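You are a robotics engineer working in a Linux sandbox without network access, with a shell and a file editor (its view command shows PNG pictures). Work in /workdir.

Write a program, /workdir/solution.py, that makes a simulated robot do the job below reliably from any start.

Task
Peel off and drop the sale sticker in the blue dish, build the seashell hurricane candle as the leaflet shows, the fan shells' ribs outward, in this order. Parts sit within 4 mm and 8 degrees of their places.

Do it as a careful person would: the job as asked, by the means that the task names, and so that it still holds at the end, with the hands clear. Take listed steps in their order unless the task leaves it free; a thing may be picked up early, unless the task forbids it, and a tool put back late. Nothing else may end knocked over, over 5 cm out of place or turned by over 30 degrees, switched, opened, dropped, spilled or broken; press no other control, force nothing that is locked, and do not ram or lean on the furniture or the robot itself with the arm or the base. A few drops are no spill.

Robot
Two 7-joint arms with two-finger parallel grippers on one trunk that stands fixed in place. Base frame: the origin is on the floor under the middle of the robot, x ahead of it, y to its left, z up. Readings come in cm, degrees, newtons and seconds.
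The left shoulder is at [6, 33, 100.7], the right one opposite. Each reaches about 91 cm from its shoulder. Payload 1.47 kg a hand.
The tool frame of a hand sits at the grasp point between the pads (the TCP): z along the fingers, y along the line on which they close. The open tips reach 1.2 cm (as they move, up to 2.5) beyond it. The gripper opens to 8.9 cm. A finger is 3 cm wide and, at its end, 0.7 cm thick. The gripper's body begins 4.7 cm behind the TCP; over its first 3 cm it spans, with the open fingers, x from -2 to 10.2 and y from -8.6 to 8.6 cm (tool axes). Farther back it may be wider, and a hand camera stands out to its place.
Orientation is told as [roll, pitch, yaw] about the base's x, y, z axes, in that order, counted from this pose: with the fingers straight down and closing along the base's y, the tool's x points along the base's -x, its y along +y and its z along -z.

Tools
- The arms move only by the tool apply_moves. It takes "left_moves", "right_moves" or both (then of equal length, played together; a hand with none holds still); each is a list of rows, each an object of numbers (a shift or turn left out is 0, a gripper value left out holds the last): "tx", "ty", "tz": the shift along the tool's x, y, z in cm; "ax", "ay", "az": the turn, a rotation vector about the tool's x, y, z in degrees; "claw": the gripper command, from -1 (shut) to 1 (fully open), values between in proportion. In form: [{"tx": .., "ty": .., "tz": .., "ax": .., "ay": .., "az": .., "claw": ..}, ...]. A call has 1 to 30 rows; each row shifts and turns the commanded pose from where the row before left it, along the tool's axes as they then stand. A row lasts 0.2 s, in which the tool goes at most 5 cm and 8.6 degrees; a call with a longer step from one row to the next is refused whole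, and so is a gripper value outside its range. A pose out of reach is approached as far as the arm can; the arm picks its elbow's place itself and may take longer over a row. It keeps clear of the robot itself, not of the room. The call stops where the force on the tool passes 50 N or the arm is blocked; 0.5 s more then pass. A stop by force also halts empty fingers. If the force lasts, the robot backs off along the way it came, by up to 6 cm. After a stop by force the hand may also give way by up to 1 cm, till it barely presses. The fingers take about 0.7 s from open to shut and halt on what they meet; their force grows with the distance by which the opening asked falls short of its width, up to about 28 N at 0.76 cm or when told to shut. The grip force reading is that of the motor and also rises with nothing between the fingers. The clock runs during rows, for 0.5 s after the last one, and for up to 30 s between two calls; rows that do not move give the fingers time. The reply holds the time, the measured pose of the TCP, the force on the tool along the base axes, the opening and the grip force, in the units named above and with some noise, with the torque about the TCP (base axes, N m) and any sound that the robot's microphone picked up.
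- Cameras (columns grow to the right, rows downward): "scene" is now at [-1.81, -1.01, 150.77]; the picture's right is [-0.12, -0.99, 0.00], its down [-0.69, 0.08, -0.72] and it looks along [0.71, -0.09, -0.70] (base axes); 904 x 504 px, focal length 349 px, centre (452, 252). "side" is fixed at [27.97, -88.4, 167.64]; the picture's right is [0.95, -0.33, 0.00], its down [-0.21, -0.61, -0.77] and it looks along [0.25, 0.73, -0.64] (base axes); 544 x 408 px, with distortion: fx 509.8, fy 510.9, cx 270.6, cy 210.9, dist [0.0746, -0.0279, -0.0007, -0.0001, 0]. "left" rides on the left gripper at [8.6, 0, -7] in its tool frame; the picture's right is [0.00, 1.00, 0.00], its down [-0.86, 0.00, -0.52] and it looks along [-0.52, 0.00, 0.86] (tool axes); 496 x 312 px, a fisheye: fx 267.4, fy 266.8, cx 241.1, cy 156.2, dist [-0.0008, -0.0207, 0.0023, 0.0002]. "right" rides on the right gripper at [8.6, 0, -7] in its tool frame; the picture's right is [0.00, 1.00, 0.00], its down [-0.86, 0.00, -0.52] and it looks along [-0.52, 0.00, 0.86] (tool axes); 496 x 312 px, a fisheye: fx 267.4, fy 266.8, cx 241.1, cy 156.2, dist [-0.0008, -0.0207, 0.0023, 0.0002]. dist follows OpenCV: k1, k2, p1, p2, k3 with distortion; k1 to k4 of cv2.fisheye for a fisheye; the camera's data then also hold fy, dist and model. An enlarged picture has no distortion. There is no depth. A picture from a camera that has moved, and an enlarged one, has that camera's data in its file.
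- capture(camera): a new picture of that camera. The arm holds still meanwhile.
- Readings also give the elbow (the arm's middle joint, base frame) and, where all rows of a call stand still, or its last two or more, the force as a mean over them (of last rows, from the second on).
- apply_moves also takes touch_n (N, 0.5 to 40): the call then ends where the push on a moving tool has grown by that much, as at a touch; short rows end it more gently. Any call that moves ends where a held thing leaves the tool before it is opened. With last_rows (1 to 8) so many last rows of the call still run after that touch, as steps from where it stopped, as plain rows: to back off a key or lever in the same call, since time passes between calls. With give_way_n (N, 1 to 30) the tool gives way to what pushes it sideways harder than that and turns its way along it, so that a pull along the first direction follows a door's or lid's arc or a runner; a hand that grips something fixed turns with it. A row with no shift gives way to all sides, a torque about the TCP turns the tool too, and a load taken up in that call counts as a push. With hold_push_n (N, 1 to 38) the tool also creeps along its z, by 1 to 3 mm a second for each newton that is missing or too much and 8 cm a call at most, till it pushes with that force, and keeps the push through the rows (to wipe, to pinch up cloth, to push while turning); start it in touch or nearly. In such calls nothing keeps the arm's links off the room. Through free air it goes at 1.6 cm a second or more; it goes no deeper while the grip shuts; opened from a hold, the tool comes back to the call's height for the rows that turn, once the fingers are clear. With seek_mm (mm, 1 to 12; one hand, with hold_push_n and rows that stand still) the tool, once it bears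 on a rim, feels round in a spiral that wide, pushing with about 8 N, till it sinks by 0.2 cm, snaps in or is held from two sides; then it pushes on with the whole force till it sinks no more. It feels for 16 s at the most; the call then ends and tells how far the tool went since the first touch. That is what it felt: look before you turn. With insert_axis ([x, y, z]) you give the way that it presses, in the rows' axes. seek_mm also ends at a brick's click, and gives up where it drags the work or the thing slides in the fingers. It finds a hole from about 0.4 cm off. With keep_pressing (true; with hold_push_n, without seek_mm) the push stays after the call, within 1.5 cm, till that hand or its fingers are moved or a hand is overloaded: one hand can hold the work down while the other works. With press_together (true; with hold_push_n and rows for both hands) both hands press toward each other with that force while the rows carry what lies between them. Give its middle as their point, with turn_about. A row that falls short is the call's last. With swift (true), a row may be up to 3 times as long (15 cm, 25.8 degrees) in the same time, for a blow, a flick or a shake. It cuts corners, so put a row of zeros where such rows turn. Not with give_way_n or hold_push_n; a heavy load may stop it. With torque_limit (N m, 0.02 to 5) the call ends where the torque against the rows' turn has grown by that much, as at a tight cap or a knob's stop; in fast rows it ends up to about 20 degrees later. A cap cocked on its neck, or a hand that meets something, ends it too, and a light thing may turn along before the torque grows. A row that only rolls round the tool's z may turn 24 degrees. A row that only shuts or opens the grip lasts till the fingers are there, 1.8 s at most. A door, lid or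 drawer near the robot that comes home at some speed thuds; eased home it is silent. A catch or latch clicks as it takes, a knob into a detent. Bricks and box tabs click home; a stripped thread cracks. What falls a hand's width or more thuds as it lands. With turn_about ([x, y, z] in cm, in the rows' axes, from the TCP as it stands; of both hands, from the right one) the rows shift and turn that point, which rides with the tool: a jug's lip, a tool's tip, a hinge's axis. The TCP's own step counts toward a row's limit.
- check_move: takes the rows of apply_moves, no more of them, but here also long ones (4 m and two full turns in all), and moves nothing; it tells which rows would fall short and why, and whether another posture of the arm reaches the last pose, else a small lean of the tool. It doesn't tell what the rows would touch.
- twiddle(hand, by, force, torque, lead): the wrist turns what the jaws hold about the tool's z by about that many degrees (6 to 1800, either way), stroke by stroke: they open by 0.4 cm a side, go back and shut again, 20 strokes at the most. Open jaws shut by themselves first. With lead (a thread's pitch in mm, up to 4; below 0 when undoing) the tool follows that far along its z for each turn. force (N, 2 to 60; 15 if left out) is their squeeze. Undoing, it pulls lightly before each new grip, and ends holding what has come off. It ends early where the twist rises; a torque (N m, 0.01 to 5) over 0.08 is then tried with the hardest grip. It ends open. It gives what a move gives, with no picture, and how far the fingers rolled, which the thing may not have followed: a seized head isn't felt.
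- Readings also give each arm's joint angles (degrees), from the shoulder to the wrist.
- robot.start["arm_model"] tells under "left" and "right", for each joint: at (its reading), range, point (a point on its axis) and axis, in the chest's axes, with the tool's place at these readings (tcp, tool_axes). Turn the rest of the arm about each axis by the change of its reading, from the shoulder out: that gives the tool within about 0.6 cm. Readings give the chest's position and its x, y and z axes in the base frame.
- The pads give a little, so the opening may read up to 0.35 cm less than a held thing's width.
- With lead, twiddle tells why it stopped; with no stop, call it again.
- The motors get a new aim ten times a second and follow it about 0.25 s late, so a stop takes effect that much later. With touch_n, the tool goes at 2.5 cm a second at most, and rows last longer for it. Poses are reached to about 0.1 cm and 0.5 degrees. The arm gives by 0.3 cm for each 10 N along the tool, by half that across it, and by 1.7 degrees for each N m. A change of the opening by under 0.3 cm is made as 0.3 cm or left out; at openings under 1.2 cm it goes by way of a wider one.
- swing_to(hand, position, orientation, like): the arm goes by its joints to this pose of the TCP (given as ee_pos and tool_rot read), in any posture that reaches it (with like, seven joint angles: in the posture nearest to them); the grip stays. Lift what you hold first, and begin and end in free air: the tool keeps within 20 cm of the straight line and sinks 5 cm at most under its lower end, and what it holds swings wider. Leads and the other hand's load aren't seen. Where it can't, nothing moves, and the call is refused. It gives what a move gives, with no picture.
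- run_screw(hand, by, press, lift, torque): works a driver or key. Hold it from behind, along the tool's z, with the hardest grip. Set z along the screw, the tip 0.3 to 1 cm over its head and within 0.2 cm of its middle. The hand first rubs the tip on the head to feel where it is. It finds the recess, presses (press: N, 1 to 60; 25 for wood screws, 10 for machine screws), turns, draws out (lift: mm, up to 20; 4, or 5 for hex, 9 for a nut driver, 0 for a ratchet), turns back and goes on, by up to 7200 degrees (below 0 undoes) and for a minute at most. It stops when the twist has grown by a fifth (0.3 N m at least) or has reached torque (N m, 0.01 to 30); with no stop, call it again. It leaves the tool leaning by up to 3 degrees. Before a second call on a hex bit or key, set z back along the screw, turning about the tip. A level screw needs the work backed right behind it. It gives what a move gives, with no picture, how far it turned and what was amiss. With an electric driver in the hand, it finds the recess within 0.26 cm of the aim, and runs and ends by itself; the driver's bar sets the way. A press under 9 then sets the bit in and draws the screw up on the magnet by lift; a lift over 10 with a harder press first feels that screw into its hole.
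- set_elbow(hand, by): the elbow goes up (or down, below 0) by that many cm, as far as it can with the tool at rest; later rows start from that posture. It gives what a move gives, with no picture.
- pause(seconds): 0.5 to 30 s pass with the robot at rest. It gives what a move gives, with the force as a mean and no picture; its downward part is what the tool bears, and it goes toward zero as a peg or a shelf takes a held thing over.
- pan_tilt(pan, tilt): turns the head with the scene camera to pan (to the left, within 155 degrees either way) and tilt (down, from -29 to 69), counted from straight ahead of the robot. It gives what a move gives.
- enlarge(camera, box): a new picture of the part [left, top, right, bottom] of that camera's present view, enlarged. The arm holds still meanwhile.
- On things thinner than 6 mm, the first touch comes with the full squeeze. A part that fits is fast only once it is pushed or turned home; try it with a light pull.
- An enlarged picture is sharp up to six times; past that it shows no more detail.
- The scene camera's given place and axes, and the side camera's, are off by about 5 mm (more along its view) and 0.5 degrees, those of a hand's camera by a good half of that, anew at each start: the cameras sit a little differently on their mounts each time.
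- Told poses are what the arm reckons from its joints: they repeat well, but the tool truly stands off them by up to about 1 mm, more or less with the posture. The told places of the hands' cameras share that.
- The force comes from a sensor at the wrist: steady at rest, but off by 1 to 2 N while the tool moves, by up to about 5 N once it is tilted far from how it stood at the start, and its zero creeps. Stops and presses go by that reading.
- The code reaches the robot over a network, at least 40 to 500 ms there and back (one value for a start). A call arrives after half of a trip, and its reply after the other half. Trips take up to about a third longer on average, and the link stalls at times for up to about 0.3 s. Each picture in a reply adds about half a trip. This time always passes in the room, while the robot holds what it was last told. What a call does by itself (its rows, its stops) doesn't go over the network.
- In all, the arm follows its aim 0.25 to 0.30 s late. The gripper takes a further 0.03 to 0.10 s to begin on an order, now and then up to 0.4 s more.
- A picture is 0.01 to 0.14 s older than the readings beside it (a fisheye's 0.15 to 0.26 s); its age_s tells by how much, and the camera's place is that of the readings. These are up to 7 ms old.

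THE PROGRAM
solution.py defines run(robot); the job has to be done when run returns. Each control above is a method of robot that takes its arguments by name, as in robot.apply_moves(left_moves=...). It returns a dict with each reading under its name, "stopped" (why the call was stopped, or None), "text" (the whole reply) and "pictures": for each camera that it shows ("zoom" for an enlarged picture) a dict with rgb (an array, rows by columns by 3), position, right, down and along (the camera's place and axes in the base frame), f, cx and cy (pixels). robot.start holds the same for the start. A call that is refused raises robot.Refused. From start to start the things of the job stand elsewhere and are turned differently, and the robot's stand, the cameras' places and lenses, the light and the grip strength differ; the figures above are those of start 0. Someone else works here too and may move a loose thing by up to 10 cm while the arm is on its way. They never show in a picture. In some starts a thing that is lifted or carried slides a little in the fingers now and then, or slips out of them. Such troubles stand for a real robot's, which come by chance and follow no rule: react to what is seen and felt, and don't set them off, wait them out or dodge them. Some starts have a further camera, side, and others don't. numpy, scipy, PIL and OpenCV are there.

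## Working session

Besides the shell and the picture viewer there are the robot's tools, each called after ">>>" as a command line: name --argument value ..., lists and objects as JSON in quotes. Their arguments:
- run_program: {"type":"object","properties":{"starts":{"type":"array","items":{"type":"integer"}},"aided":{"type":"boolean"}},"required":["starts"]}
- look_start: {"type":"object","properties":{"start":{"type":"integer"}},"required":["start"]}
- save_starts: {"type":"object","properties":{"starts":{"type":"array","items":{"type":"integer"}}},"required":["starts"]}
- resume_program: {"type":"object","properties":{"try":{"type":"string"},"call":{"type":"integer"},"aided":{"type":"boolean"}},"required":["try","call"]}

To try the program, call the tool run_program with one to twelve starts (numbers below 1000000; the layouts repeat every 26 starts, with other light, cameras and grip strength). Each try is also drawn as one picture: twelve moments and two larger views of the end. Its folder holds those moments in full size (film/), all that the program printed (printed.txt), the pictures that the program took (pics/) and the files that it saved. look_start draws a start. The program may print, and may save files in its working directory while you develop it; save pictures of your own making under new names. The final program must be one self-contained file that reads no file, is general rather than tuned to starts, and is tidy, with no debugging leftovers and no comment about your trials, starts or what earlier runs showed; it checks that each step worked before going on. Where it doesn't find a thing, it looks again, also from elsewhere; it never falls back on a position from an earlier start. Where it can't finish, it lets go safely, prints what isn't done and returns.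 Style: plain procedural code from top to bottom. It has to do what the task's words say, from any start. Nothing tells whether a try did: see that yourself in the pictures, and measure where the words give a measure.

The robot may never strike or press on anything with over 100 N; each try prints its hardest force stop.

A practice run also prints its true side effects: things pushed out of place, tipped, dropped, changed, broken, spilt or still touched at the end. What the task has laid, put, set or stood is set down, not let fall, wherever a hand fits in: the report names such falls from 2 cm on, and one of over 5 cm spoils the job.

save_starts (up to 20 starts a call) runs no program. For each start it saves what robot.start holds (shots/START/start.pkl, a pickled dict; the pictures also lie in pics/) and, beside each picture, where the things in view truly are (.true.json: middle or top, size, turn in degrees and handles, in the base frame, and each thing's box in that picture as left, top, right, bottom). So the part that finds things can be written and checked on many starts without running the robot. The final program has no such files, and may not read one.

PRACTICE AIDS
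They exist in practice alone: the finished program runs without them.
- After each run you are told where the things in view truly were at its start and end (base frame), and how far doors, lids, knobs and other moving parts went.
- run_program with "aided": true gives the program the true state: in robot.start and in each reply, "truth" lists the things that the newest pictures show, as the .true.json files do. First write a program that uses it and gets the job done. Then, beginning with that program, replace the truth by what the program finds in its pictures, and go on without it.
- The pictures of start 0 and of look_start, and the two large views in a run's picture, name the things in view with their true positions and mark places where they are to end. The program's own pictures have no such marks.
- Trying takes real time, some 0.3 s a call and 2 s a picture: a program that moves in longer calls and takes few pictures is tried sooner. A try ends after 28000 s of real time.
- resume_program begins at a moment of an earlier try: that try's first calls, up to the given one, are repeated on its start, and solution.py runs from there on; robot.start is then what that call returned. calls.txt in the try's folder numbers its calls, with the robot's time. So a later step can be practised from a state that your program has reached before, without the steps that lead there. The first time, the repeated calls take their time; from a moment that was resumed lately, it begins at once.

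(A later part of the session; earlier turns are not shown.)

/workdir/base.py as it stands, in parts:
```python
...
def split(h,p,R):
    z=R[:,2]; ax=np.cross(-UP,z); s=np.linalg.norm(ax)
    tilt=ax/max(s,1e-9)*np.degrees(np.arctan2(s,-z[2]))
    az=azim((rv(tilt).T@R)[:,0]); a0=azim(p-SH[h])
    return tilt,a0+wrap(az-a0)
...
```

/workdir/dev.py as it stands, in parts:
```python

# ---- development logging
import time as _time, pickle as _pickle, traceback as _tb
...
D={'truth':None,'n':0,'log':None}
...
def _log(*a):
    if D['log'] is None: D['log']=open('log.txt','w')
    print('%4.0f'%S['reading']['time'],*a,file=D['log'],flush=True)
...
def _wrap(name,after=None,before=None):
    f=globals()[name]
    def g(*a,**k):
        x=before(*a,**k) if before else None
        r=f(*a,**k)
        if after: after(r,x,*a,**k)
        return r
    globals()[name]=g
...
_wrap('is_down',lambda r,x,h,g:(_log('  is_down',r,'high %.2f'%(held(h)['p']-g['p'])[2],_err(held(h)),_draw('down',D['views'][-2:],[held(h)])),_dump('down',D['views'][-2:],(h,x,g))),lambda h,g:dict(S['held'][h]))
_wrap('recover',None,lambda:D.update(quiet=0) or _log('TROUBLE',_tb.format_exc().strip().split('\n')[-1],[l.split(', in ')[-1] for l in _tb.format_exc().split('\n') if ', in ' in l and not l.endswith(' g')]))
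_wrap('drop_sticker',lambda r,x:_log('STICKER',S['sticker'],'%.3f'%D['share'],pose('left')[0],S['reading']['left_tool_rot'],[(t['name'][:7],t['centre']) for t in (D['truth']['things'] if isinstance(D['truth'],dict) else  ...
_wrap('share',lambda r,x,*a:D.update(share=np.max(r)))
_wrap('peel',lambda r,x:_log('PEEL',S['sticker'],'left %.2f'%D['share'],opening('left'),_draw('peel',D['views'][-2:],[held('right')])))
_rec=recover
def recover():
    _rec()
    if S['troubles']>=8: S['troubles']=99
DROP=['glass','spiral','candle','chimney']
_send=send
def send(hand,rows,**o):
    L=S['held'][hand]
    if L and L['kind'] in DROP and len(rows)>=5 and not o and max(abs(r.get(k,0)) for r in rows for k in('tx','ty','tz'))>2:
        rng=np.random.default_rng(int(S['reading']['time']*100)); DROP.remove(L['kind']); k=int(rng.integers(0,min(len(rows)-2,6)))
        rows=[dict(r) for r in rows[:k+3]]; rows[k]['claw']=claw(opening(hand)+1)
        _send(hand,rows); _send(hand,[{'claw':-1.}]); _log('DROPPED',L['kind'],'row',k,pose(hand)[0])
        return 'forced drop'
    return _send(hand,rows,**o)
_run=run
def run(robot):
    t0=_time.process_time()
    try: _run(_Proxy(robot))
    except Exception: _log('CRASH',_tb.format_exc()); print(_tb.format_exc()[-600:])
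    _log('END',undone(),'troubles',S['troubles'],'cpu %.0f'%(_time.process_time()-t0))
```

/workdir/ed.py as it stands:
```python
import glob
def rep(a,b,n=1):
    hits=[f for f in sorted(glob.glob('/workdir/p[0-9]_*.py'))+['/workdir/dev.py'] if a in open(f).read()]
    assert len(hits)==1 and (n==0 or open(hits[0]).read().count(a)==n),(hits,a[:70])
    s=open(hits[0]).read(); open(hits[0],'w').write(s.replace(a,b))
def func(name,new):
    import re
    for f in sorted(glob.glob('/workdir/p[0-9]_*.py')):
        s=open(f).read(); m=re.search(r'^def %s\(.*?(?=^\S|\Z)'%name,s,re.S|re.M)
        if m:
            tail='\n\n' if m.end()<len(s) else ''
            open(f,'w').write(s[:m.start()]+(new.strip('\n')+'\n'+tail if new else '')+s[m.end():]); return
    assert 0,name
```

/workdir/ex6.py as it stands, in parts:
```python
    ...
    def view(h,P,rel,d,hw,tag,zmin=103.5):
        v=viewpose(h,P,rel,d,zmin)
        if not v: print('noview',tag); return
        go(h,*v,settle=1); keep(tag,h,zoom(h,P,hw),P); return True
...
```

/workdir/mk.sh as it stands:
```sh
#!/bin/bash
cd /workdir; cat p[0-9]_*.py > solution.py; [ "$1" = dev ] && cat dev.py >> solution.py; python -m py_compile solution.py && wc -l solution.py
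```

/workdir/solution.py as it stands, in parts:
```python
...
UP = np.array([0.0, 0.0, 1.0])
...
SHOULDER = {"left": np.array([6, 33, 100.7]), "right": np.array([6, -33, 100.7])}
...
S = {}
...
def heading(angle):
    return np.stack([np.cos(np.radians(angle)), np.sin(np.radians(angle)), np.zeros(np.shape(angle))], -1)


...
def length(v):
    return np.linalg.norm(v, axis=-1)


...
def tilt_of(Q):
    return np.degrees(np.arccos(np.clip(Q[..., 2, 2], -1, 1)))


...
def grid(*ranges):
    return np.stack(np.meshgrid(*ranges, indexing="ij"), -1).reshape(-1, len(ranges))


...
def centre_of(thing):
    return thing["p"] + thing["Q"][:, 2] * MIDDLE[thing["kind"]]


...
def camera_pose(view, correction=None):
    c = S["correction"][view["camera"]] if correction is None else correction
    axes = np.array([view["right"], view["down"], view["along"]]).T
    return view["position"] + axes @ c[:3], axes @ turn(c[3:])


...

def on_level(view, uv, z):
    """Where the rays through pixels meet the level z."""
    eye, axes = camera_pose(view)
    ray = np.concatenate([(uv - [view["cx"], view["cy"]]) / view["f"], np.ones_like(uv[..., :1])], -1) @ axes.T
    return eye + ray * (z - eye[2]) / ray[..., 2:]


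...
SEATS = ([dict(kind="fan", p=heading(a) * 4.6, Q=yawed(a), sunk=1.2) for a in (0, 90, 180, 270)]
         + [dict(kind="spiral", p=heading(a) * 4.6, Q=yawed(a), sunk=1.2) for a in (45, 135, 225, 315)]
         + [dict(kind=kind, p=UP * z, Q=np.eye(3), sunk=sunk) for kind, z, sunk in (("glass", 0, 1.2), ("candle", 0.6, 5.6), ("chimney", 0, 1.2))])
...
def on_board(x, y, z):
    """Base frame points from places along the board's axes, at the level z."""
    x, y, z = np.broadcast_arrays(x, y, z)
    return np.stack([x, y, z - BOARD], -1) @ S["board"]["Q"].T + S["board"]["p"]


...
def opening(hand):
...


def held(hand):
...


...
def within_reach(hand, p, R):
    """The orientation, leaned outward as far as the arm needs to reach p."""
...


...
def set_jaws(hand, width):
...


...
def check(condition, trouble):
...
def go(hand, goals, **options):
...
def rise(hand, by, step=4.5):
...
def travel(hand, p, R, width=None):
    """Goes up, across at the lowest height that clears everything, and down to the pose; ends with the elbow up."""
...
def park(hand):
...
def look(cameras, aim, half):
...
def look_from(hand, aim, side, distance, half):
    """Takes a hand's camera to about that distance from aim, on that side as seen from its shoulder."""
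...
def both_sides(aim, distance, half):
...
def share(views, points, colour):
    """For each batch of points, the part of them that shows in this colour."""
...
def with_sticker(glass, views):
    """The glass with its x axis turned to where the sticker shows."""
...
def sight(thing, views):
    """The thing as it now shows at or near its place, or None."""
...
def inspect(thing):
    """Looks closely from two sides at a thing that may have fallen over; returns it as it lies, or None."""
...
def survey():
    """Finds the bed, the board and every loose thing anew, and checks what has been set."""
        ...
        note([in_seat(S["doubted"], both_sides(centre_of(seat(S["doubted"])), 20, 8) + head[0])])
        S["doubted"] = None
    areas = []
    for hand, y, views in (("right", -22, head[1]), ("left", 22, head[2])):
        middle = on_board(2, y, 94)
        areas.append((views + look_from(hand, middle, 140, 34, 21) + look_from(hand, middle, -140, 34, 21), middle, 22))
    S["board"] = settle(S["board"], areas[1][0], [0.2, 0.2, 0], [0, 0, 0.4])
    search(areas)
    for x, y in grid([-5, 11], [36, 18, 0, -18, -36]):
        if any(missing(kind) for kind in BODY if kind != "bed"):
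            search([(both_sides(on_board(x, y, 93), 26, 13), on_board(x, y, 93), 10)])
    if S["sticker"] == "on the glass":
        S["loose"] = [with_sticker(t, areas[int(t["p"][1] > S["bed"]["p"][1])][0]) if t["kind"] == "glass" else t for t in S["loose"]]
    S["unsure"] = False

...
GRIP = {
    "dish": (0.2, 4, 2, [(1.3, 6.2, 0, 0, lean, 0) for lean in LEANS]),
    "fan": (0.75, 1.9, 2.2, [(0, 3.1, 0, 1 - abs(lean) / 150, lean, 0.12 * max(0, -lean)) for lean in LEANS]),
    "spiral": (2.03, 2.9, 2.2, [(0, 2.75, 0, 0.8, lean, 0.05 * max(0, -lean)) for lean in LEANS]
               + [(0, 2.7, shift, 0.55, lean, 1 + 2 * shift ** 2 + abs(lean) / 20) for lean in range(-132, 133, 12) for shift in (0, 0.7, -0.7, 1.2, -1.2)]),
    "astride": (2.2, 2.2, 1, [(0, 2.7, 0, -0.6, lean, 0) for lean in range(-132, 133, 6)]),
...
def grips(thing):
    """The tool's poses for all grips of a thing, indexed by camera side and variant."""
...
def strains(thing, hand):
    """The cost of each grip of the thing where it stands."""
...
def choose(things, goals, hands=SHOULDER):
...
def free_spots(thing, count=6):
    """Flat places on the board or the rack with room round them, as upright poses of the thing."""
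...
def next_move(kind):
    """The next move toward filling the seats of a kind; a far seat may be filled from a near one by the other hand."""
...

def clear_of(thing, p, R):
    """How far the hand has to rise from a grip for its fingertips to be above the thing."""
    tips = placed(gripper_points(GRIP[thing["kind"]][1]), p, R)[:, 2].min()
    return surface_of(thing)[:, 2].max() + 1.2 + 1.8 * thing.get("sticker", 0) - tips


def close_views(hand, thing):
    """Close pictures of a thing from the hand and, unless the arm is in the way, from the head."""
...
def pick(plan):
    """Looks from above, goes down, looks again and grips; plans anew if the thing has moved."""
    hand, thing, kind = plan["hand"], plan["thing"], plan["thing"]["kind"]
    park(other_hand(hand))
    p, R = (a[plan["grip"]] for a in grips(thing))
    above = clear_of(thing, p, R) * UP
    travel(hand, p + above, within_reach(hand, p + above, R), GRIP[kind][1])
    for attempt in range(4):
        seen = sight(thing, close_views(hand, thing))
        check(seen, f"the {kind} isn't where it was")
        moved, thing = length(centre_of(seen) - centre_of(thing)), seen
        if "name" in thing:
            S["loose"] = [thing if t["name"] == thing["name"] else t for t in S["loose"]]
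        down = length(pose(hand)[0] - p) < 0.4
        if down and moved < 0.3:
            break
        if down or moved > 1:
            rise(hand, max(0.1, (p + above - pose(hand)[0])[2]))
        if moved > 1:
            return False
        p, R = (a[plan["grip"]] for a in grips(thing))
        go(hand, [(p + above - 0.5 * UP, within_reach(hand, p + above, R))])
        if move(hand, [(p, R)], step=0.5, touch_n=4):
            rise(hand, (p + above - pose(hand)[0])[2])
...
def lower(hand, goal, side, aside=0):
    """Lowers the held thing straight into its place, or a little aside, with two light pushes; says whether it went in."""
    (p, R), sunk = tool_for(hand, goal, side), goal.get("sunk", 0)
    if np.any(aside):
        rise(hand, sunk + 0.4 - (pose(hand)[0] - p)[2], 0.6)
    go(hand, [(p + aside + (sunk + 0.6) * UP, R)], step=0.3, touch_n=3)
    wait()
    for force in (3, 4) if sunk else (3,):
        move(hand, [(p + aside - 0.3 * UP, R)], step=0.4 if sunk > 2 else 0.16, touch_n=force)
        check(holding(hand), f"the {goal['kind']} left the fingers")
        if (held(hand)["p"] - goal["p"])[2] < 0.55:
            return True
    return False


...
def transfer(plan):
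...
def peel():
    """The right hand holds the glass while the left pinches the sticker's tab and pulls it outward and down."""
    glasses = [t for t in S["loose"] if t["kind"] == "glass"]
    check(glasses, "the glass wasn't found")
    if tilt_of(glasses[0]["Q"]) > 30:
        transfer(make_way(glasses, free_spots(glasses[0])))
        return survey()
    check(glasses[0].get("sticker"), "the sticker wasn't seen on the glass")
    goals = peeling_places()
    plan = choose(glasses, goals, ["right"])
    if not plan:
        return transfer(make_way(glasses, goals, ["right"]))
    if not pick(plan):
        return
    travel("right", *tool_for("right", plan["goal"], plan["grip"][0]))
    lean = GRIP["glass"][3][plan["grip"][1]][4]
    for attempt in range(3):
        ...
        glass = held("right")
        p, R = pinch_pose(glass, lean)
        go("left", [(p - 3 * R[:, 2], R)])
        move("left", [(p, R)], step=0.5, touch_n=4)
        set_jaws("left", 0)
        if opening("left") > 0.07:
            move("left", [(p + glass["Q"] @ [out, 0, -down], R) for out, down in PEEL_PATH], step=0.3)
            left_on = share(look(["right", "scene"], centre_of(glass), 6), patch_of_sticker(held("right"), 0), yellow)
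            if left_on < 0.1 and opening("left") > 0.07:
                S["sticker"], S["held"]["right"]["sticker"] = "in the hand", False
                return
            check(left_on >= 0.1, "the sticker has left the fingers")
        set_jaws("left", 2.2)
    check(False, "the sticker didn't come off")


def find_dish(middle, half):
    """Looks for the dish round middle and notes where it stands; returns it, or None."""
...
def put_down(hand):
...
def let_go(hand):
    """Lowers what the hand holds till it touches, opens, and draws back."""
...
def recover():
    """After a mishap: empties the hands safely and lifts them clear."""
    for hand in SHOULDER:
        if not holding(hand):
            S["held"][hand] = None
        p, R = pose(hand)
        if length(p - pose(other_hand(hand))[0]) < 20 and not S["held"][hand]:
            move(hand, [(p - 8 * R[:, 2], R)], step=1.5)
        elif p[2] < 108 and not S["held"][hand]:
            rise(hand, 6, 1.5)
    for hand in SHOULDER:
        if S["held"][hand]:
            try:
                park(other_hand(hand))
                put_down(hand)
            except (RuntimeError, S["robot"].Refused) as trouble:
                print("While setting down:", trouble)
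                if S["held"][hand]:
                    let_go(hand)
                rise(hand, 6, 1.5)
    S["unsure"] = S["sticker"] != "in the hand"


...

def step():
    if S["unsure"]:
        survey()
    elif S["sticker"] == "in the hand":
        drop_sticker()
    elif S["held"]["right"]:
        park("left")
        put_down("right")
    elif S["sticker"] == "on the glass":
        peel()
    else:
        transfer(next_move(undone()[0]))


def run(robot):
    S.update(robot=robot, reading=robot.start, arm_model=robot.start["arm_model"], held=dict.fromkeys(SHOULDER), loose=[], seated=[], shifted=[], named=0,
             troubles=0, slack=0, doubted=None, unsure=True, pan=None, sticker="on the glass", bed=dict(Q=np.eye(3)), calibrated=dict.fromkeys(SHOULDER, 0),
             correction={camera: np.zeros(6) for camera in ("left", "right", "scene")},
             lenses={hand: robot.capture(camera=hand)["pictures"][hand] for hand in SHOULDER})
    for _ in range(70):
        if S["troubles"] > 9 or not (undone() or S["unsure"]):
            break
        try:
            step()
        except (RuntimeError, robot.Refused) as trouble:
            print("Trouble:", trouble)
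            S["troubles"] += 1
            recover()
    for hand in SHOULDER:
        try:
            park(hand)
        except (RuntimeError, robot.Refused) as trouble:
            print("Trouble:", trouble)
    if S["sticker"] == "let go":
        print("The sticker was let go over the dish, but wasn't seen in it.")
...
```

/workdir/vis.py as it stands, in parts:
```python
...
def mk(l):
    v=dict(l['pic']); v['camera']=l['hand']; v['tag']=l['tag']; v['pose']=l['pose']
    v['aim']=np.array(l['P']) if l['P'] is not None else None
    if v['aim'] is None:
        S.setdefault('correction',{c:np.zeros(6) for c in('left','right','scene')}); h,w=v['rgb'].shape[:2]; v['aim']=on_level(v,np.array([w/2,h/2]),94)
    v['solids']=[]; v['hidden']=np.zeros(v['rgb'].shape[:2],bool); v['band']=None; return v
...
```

View /workdir/v/a.png

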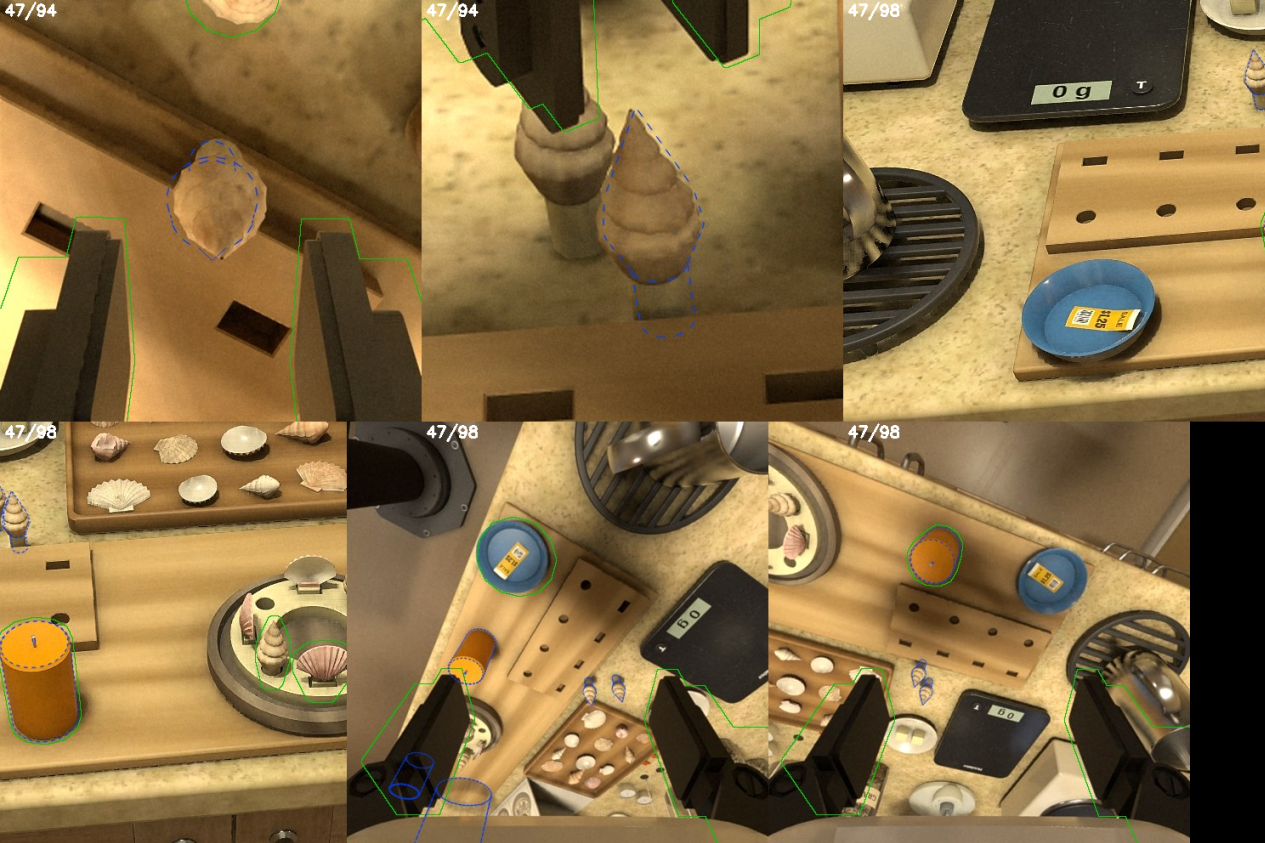

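```bash
cd /workdir && echo true; grep -h "  inspect" runs/01[6-9]*/log.txt runs/02*/log.txt | grep -v "> None" | awk '{print $3}' | sort -n | tr '\n' ' '; echo; echo false; grep -h "  inspect" runs/02*/log.txt | grep "> None" | awk '{print $3}' | sort -nr | head -30 | tr '\n' ' '; grep -h "  inspect" runs/02*/log.txt | grep -c "> None"; grep -h "  search" runs/022*/log.txt | awk '{print $1}' | tr '\n' ' '
```

```text
true
0.30 0.39 0.40 0.41 0.42 0.43 0.44 0.46 0.46 0.47 0.49 0.49 0.49 0.50 0.51 0.51 0.54 0.54 0.56 0.57 0.58 0.58 0.60 0.61 0.62 0.63 0.63 0.65 0.65 0.66 0.66 0.67 0.67 0.68 0.69 0.70 0.72 0.72 0.74 0.76 0.76 0.78 0.78 0.78 0.83 1.00 1.00 1.00 1.00 1.00 1.00 1.00 1.00 1.00 1.00 
false
0.57 0.53 0.52 0.52 0.52 0.51 0.51 0.51 0.49 0.49 0.48 0.48 0.48 0.48 0.47 0.47 0.47 0.47 0.47 0.46 0.46 0.46 0.46 0.45 0.45 0.45 0.45 0.45 0.45 0.45 114
72 68 311 69 69 71 682 85 887 81 70 70 132 66 136 
```

```bash
cd /workdir && ls runs/022_start27 | grep -v "^d[0-9]" ; cat runs/022_start27/printed.txt; for f in runs/022_start27/*.txt runs/022_start27/*.json; do echo $f $(wc -c < $f); done; ls runs/022_start27/film | head -30
```

```text
calls.txt
film
film.png
log.txt
pics
printed.txt
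solution.py
The hurricane candle is built.
runs/022_start27/calls.txt 11115
runs/022_start27/log.txt 11006
runs/022_start27/printed.txt 31
runs/022_start27/*.json
00_0s.png
01_25s.png
02_56s.png
03_109s.png
04_141s.png
05_180s.png
06_230s.png
07_285s.png
08_352s.png
09_484s.png
10_596s.png
11_734s.png
```

```bash
cd /workdir && cat > e7.py <<'E'
from ed import *
func('on_level','')
open('vis.py','a').write('''
def on_level(view, uv, z):
    eye, axes = camera_pose(view)
    ray = np.concatenate([(uv - [view["cx"], view["cy"]]) / view["f"], np.ones_like(uv[..., :1])], -1) @ axes.T
    return eye + ray * (z - eye[2]) / ray[..., 2:]
''')
rep('''    for x, y in grid([-5, 11], [36, 18, 0, -18, -36]):''','''    for y, x in grid([18, 36, 0, -18, -36], [11, -5]):''')
rep('''        seen = sight(thing, close_views(hand, thing))
        check(seen, f"the {kind} isn't where it was")
        moved, thing = length(centre_of(seen) - centre_of(thing)), seen
        if "name" in thing:
            S["loose"] = [thing if t["name"] == thing["name"] else t for t in S["loose"]]
''','''        seen = sight(thing, close_views(hand, thing))
        if not seen and kind == "spiral" and "name" in thing:
            S["troubles"] += 1
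            update(inspect(thing), kind)
            return False
        update(seen, kind)
        moved, thing = length(centre_of(seen) - centre_of(thing)), seen
''')
rep('''def clear_of(thing, p, R):''','''def update(thing, kind):
    check(thing, f"the {kind} isn't where it was")
    S["loose"] = [thing if t["name"] == thing.get("name") else t for t in S["loose"]]


def clear_of(thing, p, R):''')
rep('''        if (held(hand)["p"] - goal["p"])[2] < 0.55:
''','''        if (held(hand)["p"] - goal["p"])[2] < (0.55 if sunk or tilt_of(goal["Q"]) < 30 else 1):
''')
rep('''    check(glasses[0].get("sticker"), "the sticker wasn't seen on the glass")
''','''    if not glasses[0].get("sticker"):
        seen = with_sticker(glasses[0], both_sides(centre_of(glasses[0]), 20, 7))
        check(seen.get("sticker"), "the sticker wasn't seen on the glass")
        return update(seen, "glass")
''')
rep('''            if left_on < 0.1 and opening("left") > 0.07:
                S["sticker"], S["held"]["right"]["sticker"] = "in the hand", False
                return
            check(left_on >= 0.1, "the sticker has left the fingers")
''','''            if left_on < 0.1:
                S["sticker"], S["held"]["right"]["sticker"] = "in the hand" if opening("left") > 0.07 else "lost", False
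                return check(S["sticker"] != "lost", "the sticker has left the fingers")
''')
func('drop_sticker','''
def over(dish):
    """The left tool's pose from which the sticker falls into the dish."""
    cost = strains(dish, "left")
    check(np.isfinite(cost.min()), "the blue dish is out of reach")
    return [a[np.unravel_index(cost.argmin(), cost.shape)] for a in grips(dish)]


def release_sticker():
    S["sticker"] = "lost"
    set_jaws("left", GRIP["dish"][1])
    rise("left", 7)


def drop_sticker():
    """Lets the sticker go low over the dish, and looks whether it lies in it."""
    dish = next((t for t in S["loose"] if t["kind"] == "dish"), None)
    for attempt in range(4):
        if not dish:
            park("left")
            dish = find_dish(on_board(0, 22, 93), 22) or find_dish(on_board(0, -22, 93), 22)
        check(dish, "the blue dish wasn't found")
        p, R = over(dish)
        travel("left", p + 5 * UP, within_reach("left", p + 5 * UP, R))
        was, dish = dish, find_dish(dish["p"], 13)
        if dish and length(dish["p"] - was["p"]) < 1.2:
            break
    else:
        check(False, "the hand didn't get over the blue dish")
    go("left", [(p + dish["p"] - was["p"], R)], step=1.5)
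    release_sticker()
    inside = dish["p"] + UP + np.vstack([heading(np.arange(0, 360, 5)) * r for r in np.arange(0.2, 3.4, 0.2)])
    if share(look(["left", "scene"], dish["p"], 7), inside, yellow) > 0.01 or share(look_from("left", dish["p"], 120, 20, 7), inside, yellow) > 0.01:
        S["sticker"] = "in the dish"
''')
rep('''    S["unsure"] = S["sticker"] != "in the hand"
''','''    S["unsure"], S["upset"] = S["sticker"] != "in the hand", False
''')
func('undone','''
def unbuilt():
    return [s["kind"] for k, s in enumerate(SEATS) if k not in S["seated"]]
''')
func('step','''
def step():
    """Does the next thing that is to be done; says whether there was any."""
    if S["upset"]:
        recover()
    elif S["troubles"] > 15:
        return False
    elif S["unsure"]:
        survey()
    elif S["sticker"] == "in the hand":
        drop_sticker()
    elif S["held"]["right"]:
        park("left")
        put_down("right")
    elif S["sticker"] == "on the glass":
        peel()
    elif unbuilt():
        transfer(next_move(unbuilt()[0]))
    else:
        return False
    return True


def withdraw():
    """Lays down on the board whatever is still held, and takes the hands clear."""
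    for hand in SHOULDER:
        if S["held"][hand]:
            let_go(hand)
    if S["sticker"] == "in the hand":
        travel("left", *over(dict(choose(free_spots(dict(kind="dish")), free_spots(dict(kind="dish")), ["left"])["thing"])))
        release_sticker()
    for hand in SHOULDER:
        park(hand)
''')
func('run','''
def run(robot):
    S.update(robot=robot, reading=robot.start, arm_model=robot.start["arm_model"], held=dict.fromkeys(SHOULDER), loose=[], seated=[], shifted=[],
             named=0, troubles=0, slack=0, doubted=None, upset=False, unsure=True, pan=None, sticker="on the glass", bed=dict(Q=np.eye(3)),
             calibrated=dict.fromkeys(SHOULDER, 0), correction={camera: np.zeros(6) for camera in ("left", "right", "scene")},
             lenses={hand: robot.capture(camera=hand)["pictures"][hand] for hand in SHOULDER})
    for _ in range(100):
        try:
            if not step():
                break
        except Exception as trouble:
            print("Trouble:", trouble)
            S["troubles"], S["upset"] = S["troubles"] + 1, True
    try:
        withdraw()
    except Exception as trouble:
        print("Trouble:", trouble)
    undone = ["sticker"] * (S["sticker"] != "in the dish") + unbuilt()
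    print("Not done: " + ", ".join(undone) if undone else "The sticker is in the dish and the hurricane candle is built.")
''')
rep('''        travel("left", *over(dict(choose(free_spots(dict(kind="dish")), free_spots(dict(kind="dish")), ["left"])["thing"])))
''','''        travel("left", *over(min(free_spots(dict(kind="dish")), key=lambda spot: strains(spot, "left").min())))
''')
rep('''    """Lays down on the board whatever is still held, and takes the hands clear."""''','''    """Lays down whatever is still held, and takes the hands clear."""''')
rep("_wrap('recover',None,lambda:D.update(quiet=0) or _log('TROUBLE',_tb.format_exc().strip().split('\\n')[-1],[l.split(', in ')[-1] for l in _tb.format_exc().split('\\n') if ', in ' in l and not l.endswith(' g')]))",
"""_step=step
def step():
    try: return _step()
    except Exception:
        D.update(quiet=0); e=_tb.format_exc(); _log('TROUBLE',e.strip().split('\\n')[-1],[l.split(', in ')[-1] for l in e.split('\\n') if ', in ' in l and not l.endswith(' g')])
        if 'RuntimeError' not in e: _log(e)
        raise""")
rep('''_rec=recover
def recover():
    _rec()
    if S['troubles']>=8: S['troubles']=99
''','''_rec=recover
def recover():
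    _rec()
    if S['troubles']>=10: S['troubles']=99
''')
rep("_log('END',undone(),","_log('END',S['sticker'],unbuilt(),")
rep("DROP=['glass','spiral','candle','chimney']","DROP=['candle','glass','glass']")
rep("k=int(rng.integers(0,min(len(rows)-2,6)))","k=int(rng.integers(max(0,min(3,len(rows)-3)),len(rows)-2))")
E
python e7.py && ./mk.sh dev && grep -n "undone" p*.py dev.py off*.py; python - <<'E'
import ast,re
s=open('/workdir/solution.py').read(); s=s[:s.index('# ---- development')]
t=ast.parse(s)
for n in t.body:
    names=[n.name] if isinstance(n,ast.FunctionDef) else [x.id for tt in getattr(n,'targets',[]) for x in ast.walk(tt) if isinstance(x,ast.Name)]
    for x in names:
        if len(re.findall(r'\b%s\b'%x,s))<2: print('unused',x)
E
python -m pyflakes solution.py 2>&1 | head; cat p1_shapes.py | cut -c1-200
```

```text
1778 solution.py
p7_job.py:448:    undone = ["sticker"] * (S["sticker"] != "in the dish") + unbuilt()
p7_job.py:449:    print("Not done: " + ", ".join(undone) if undone else "The sticker is in the dish and the hurricane candle is built.")
unused run
python3.13: No module named pyflakes

# ---------------------------------------------------------------- outlines of the things
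# An outline is rows of (point, tangent) in the thing's own axes; the tangent's length is its weight.

def circle(x, y, z, r, n):
    u = heading(np.arange(n) * 360 / n)
    return np.hstack([u * r + [x, y, z], np.cross(UP, u) * 6.28 * r / n])


def polyline(corners, step):
    rows = []
    for a, b in zip(np.array(corners[:-1], float), np.array(corners[1:], float)):
        n = max(1, round(length(b - a) / step))
        rows += [np.r_[a + (b - a) * (i + 0.5) / n, (b - a) / n] for i in range(n)]
    return np.array(rows)


def rectangle(x0, x1, y0, y1, z, step):
    return polyline([(x0, y0, z), (x1, y0, z), (x1, y1, z), (x0, y1, z), (x0, y0, z)], step)


def wire(*parts):
    rows = np.vstack(parts)
    return lambda eye: (rows[None, :, :3], rows[None, :, 3:])


def lathe(profile, step, creases=(), belly=None):
    """Outline of a solid of revolution, given as (radius, height) corners, for eyes in its own axes."""
    sides = polyline([(r, 0, h) for r, h in profile], step)
    sides = np.repeat(sides[abs(sides[:, 5]) > 1e-6], 2, axis=0)
    hand = np.resize([1, -1], len(sides))
    rings = []
    for i in range(1, len(profile) - 1):
        (r0, h0), (r, h), (r1, h1) = profile[i - 1:i + 2]
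        n = max(6, round(6.28 * r / step))
        rings += [(r, h, 6.28 * (k + 0.5) / n, 6.28 * r / n, h - h0, r0 - r, h1 - h, r - r1, i in creases) for k in range(n)]
    r, h, angle, arc, out0, up0, out1, up1, crease = np.array(rings).T

    def outline(eye):
        v = unit(eye - [0, 0, profile[-1][1] / 2])
        across, along, phase = length(v[:, :2])[:, None] + 1e-6, v[:, 2:], np.arctan2(v[:, 1:2], v[:, :1])
        c = sides[:, 3] / sides[:, 5] * along / across
        a = np.hstack([hand * np.arccos(np.clip(c, -1, 1)), np.broadcast_to(angle, (len(v), len(r)))]) + phase
        front0, front1 = out0 * across * np.cos(angle) + up0 * along > 0, out1 * across * np.cos(angle) + up1 * along > 0
        shown = np.hstack([abs(c) < 1, np.where(crease > 0, front0 | front1, front0 ^ front1)])
        x, y, radius = np.cos(a), np.sin(a), np.r_[sides[:, 0], r]
        P = np.stack([x * radius, y * radius, np.broadcast_to(np.r_[sides[:, 2], h], a.shape)], -1)
        flare, around = np.r_[sides[:, 3], 0 * r], np.r_[0 * hand, arc]
        T = np.stack([x * flare - y * around, y * flare + x * around, np.broadcast_to(np.r_[sides[:, 5], 0 * r], a.shape)], -1)
        if belly:
            d = [0, 0, belly[1]] - P
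            depth = np.einsum("nki,ni->nk", d, v)
            shown &= (depth < 0.6) | ((d * d).sum(-1) - depth ** 2 > belly[0] ** 2)
        return P, T * shown[..., None]
    return outline


REVERSED = [1, 1, 1, -1, -1, -1]


def bed_outline():
    parts = [circle(0, 0, 1.2, 2.9, 36)]
    for k in range(4):
        parts.append(circle(*heading(45 + 90 * k)[:2] * 4.6, 1.2, 0.66, 12))
        slot = rectangle(4.135, 5.065, -0.865, 0.865, 1.2, 0.4)
        parts.append((slot.reshape(-1, 3) @ yawed(90 * k).T).reshape(-1, 6))
    return wire(circle(0, 0, 1.2, 5.89, 72), np.vstack(parts) * REVERSED)


def open_fingers_outline():
    one = np.vstack([polyline([(-1.43, 4.44, -2.37), (-1.43, 4.44, 0.83)], 0.2), polyline([(-1.2, 4.44, 1.03), (1, 4.44, 1.03)], 0.2),
                     polyline([(1.65, 4.69, 0.86), (1.65, 5.06, 0.86)], 0.06), polyline([(1.65, 5.09, 0.88), (1.65, 5.09, 0.08)], 0.1)])
    return wire(one, one * [1, -1, 1, 1, -1, 1] * REVERSED)


def beaker(radius, wall, height, step):
    """A clear vessel: a dark rim, and fainter sides and foot."""
    n = round(6.28 * radius / step)
    rings = wire(circle(0, 0, height, radius, n), circle(0, 0, height, radius - wall, n), circle(0, 0, 0, radius, n) * [1, 1, 1, .8, .8, .8])
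    sides = lathe([(0, 0), (radius, 0), (radius, height), (0, height)], step)

    def outline(eye):
        (P, T), count = sides(eye), 2 * round(height / step)
        return [np.concatenate([a[:, :count], np.repeat(b, len(eye), 0)], 1) for a, b in zip((P, T), rings(eye))]
    return outline


def fan_outline():
    """The blade's rim and the peg; the bulge of the ribbed side (+x) shows only from the side."""
    half = [(0.8, 1.96), (1.75, 2.6), (1.89, 2.95), (1.68, 3.63), (0.95, 4.19), (0, 4.35)]
    rim = polyline([(-0.28, y, h) for y, h in half + [(-y, h) for y, h in half[-2::-1]]], 0.3)
    bulge = polyline([(0.6 - 0.18 * y * y, y, 3) for y in np.linspace(-1.75, 1.75, 7)], 0.3)
    posts = [polyline([(x, y, 0), (x, y, 1.6)], 0.4) for x in (-0.4, 0.4) for y in (-0.8, 0.8)]
    peg = np.vstack(posts + [rectangle(-0.4, 0.4, -0.8, 0.8, 0, 0.4)])
    rows, outward = np.vstack([rim, bulge, peg]), unit(np.cross(rim[:, 3:], [1, 0, 0]))

    def outline(eye):
        v = unit(eye - [0, 0, 2.6])
        points = np.repeat(rows[None, :, :3], len(v), 0)
        points[:, :len(rim), 0] += 0.3 * np.clip(-10 * (v @ outward.T) * v[:, :1], 0, 1)
        in_front = (peg[:, 0] * v[:, :1] > 0) & (abs(peg[:, 0]) > 0.39) | (peg[:, 1] * v[:, 1:2] > 0) & (abs(peg[:, 1]) > 0.79)
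        weight = np.hstack([np.ones((len(v), len(rim))), np.repeat(np.clip(1.3 - 2.5 * abs(v[:, :1]), 0, 1), len(bulge), 1), 0.6 * in_front])
        return points, rows[:, 3:] * weight[..., None]
    return outline


RACK_HOLES = [np.array([1.5, 12.7 + 5.6 * k, 0]) for k in range(4)]
OUTLINE = {
    "bed": bed_outline(),
    "base": lathe([(0, -1.15), (7.5, -1.15), (7.5, 0.4), (0, 0.4)], 0.8, creases=(2,)),
    "fingers": open_fingers_outline(),
    "board": wire(rectangle(-11.2, 11.2, -32.9, 32.9, 0, 2) * [1, 1, 1, .3, .3, .3], polyline([(9, 10.3, 1), (-1, 10.3, 1), (-1, 31.9, 1), (9, 31.9, 1)], 1.5) * [1, 1, 1, .4, .4, .4],
                  *[circle(x, y, 1, 0.66, 12) for x, y, _ in RACK_HOLES]),
    "spiral": lathe([(0, 0), (0.57, 0.12), (0.58, 1.6), (1.02, 2.6), (0.92, 3.3), (0, 5.6)], 0.4, creases=(2,), belly=(0.95, 2.8)),
    "candle": lathe([(0, 0), (2.22, 0), (2.22, 6.72), (2.1, 6.85), (0.08, 6.85), (0.08, 7.5), (0, 7.5)], 0.5, creases=(3,)),
    "fan": fan_outline(),
    "glass": beaker(2.77, 0.23, 6.2, 0.6),
    "chimney": beaker(6.36, 0.22, 12, 1),
}
```

```bash
cd /workdir && cat > e7.py <<'E'
from ed import *
rep("DROP=['candle','glass','glass']","DROP=['candle','candle','glass']")
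rep("if L and L['kind'] in DROP and len(rows)>=5","if L and L['kind'] in DROP and S['seated'] and len(rows)>=5")
rep("k=int(rng.integers(max(0,min(3,len(rows)-3)),len(rows)-2))","k=int(rng.integers(max(0,min(3,len(rows)-3)),min(9,len(rows)-2)))")
E
python e7.py && ./mk.sh dev; rm -f runs/01[0-9]*/d*.pkl; df -h /workdir | tail -1
```

```text
1778 solution.py
/dev/vda        252G  9.8G   72G  12% /
```

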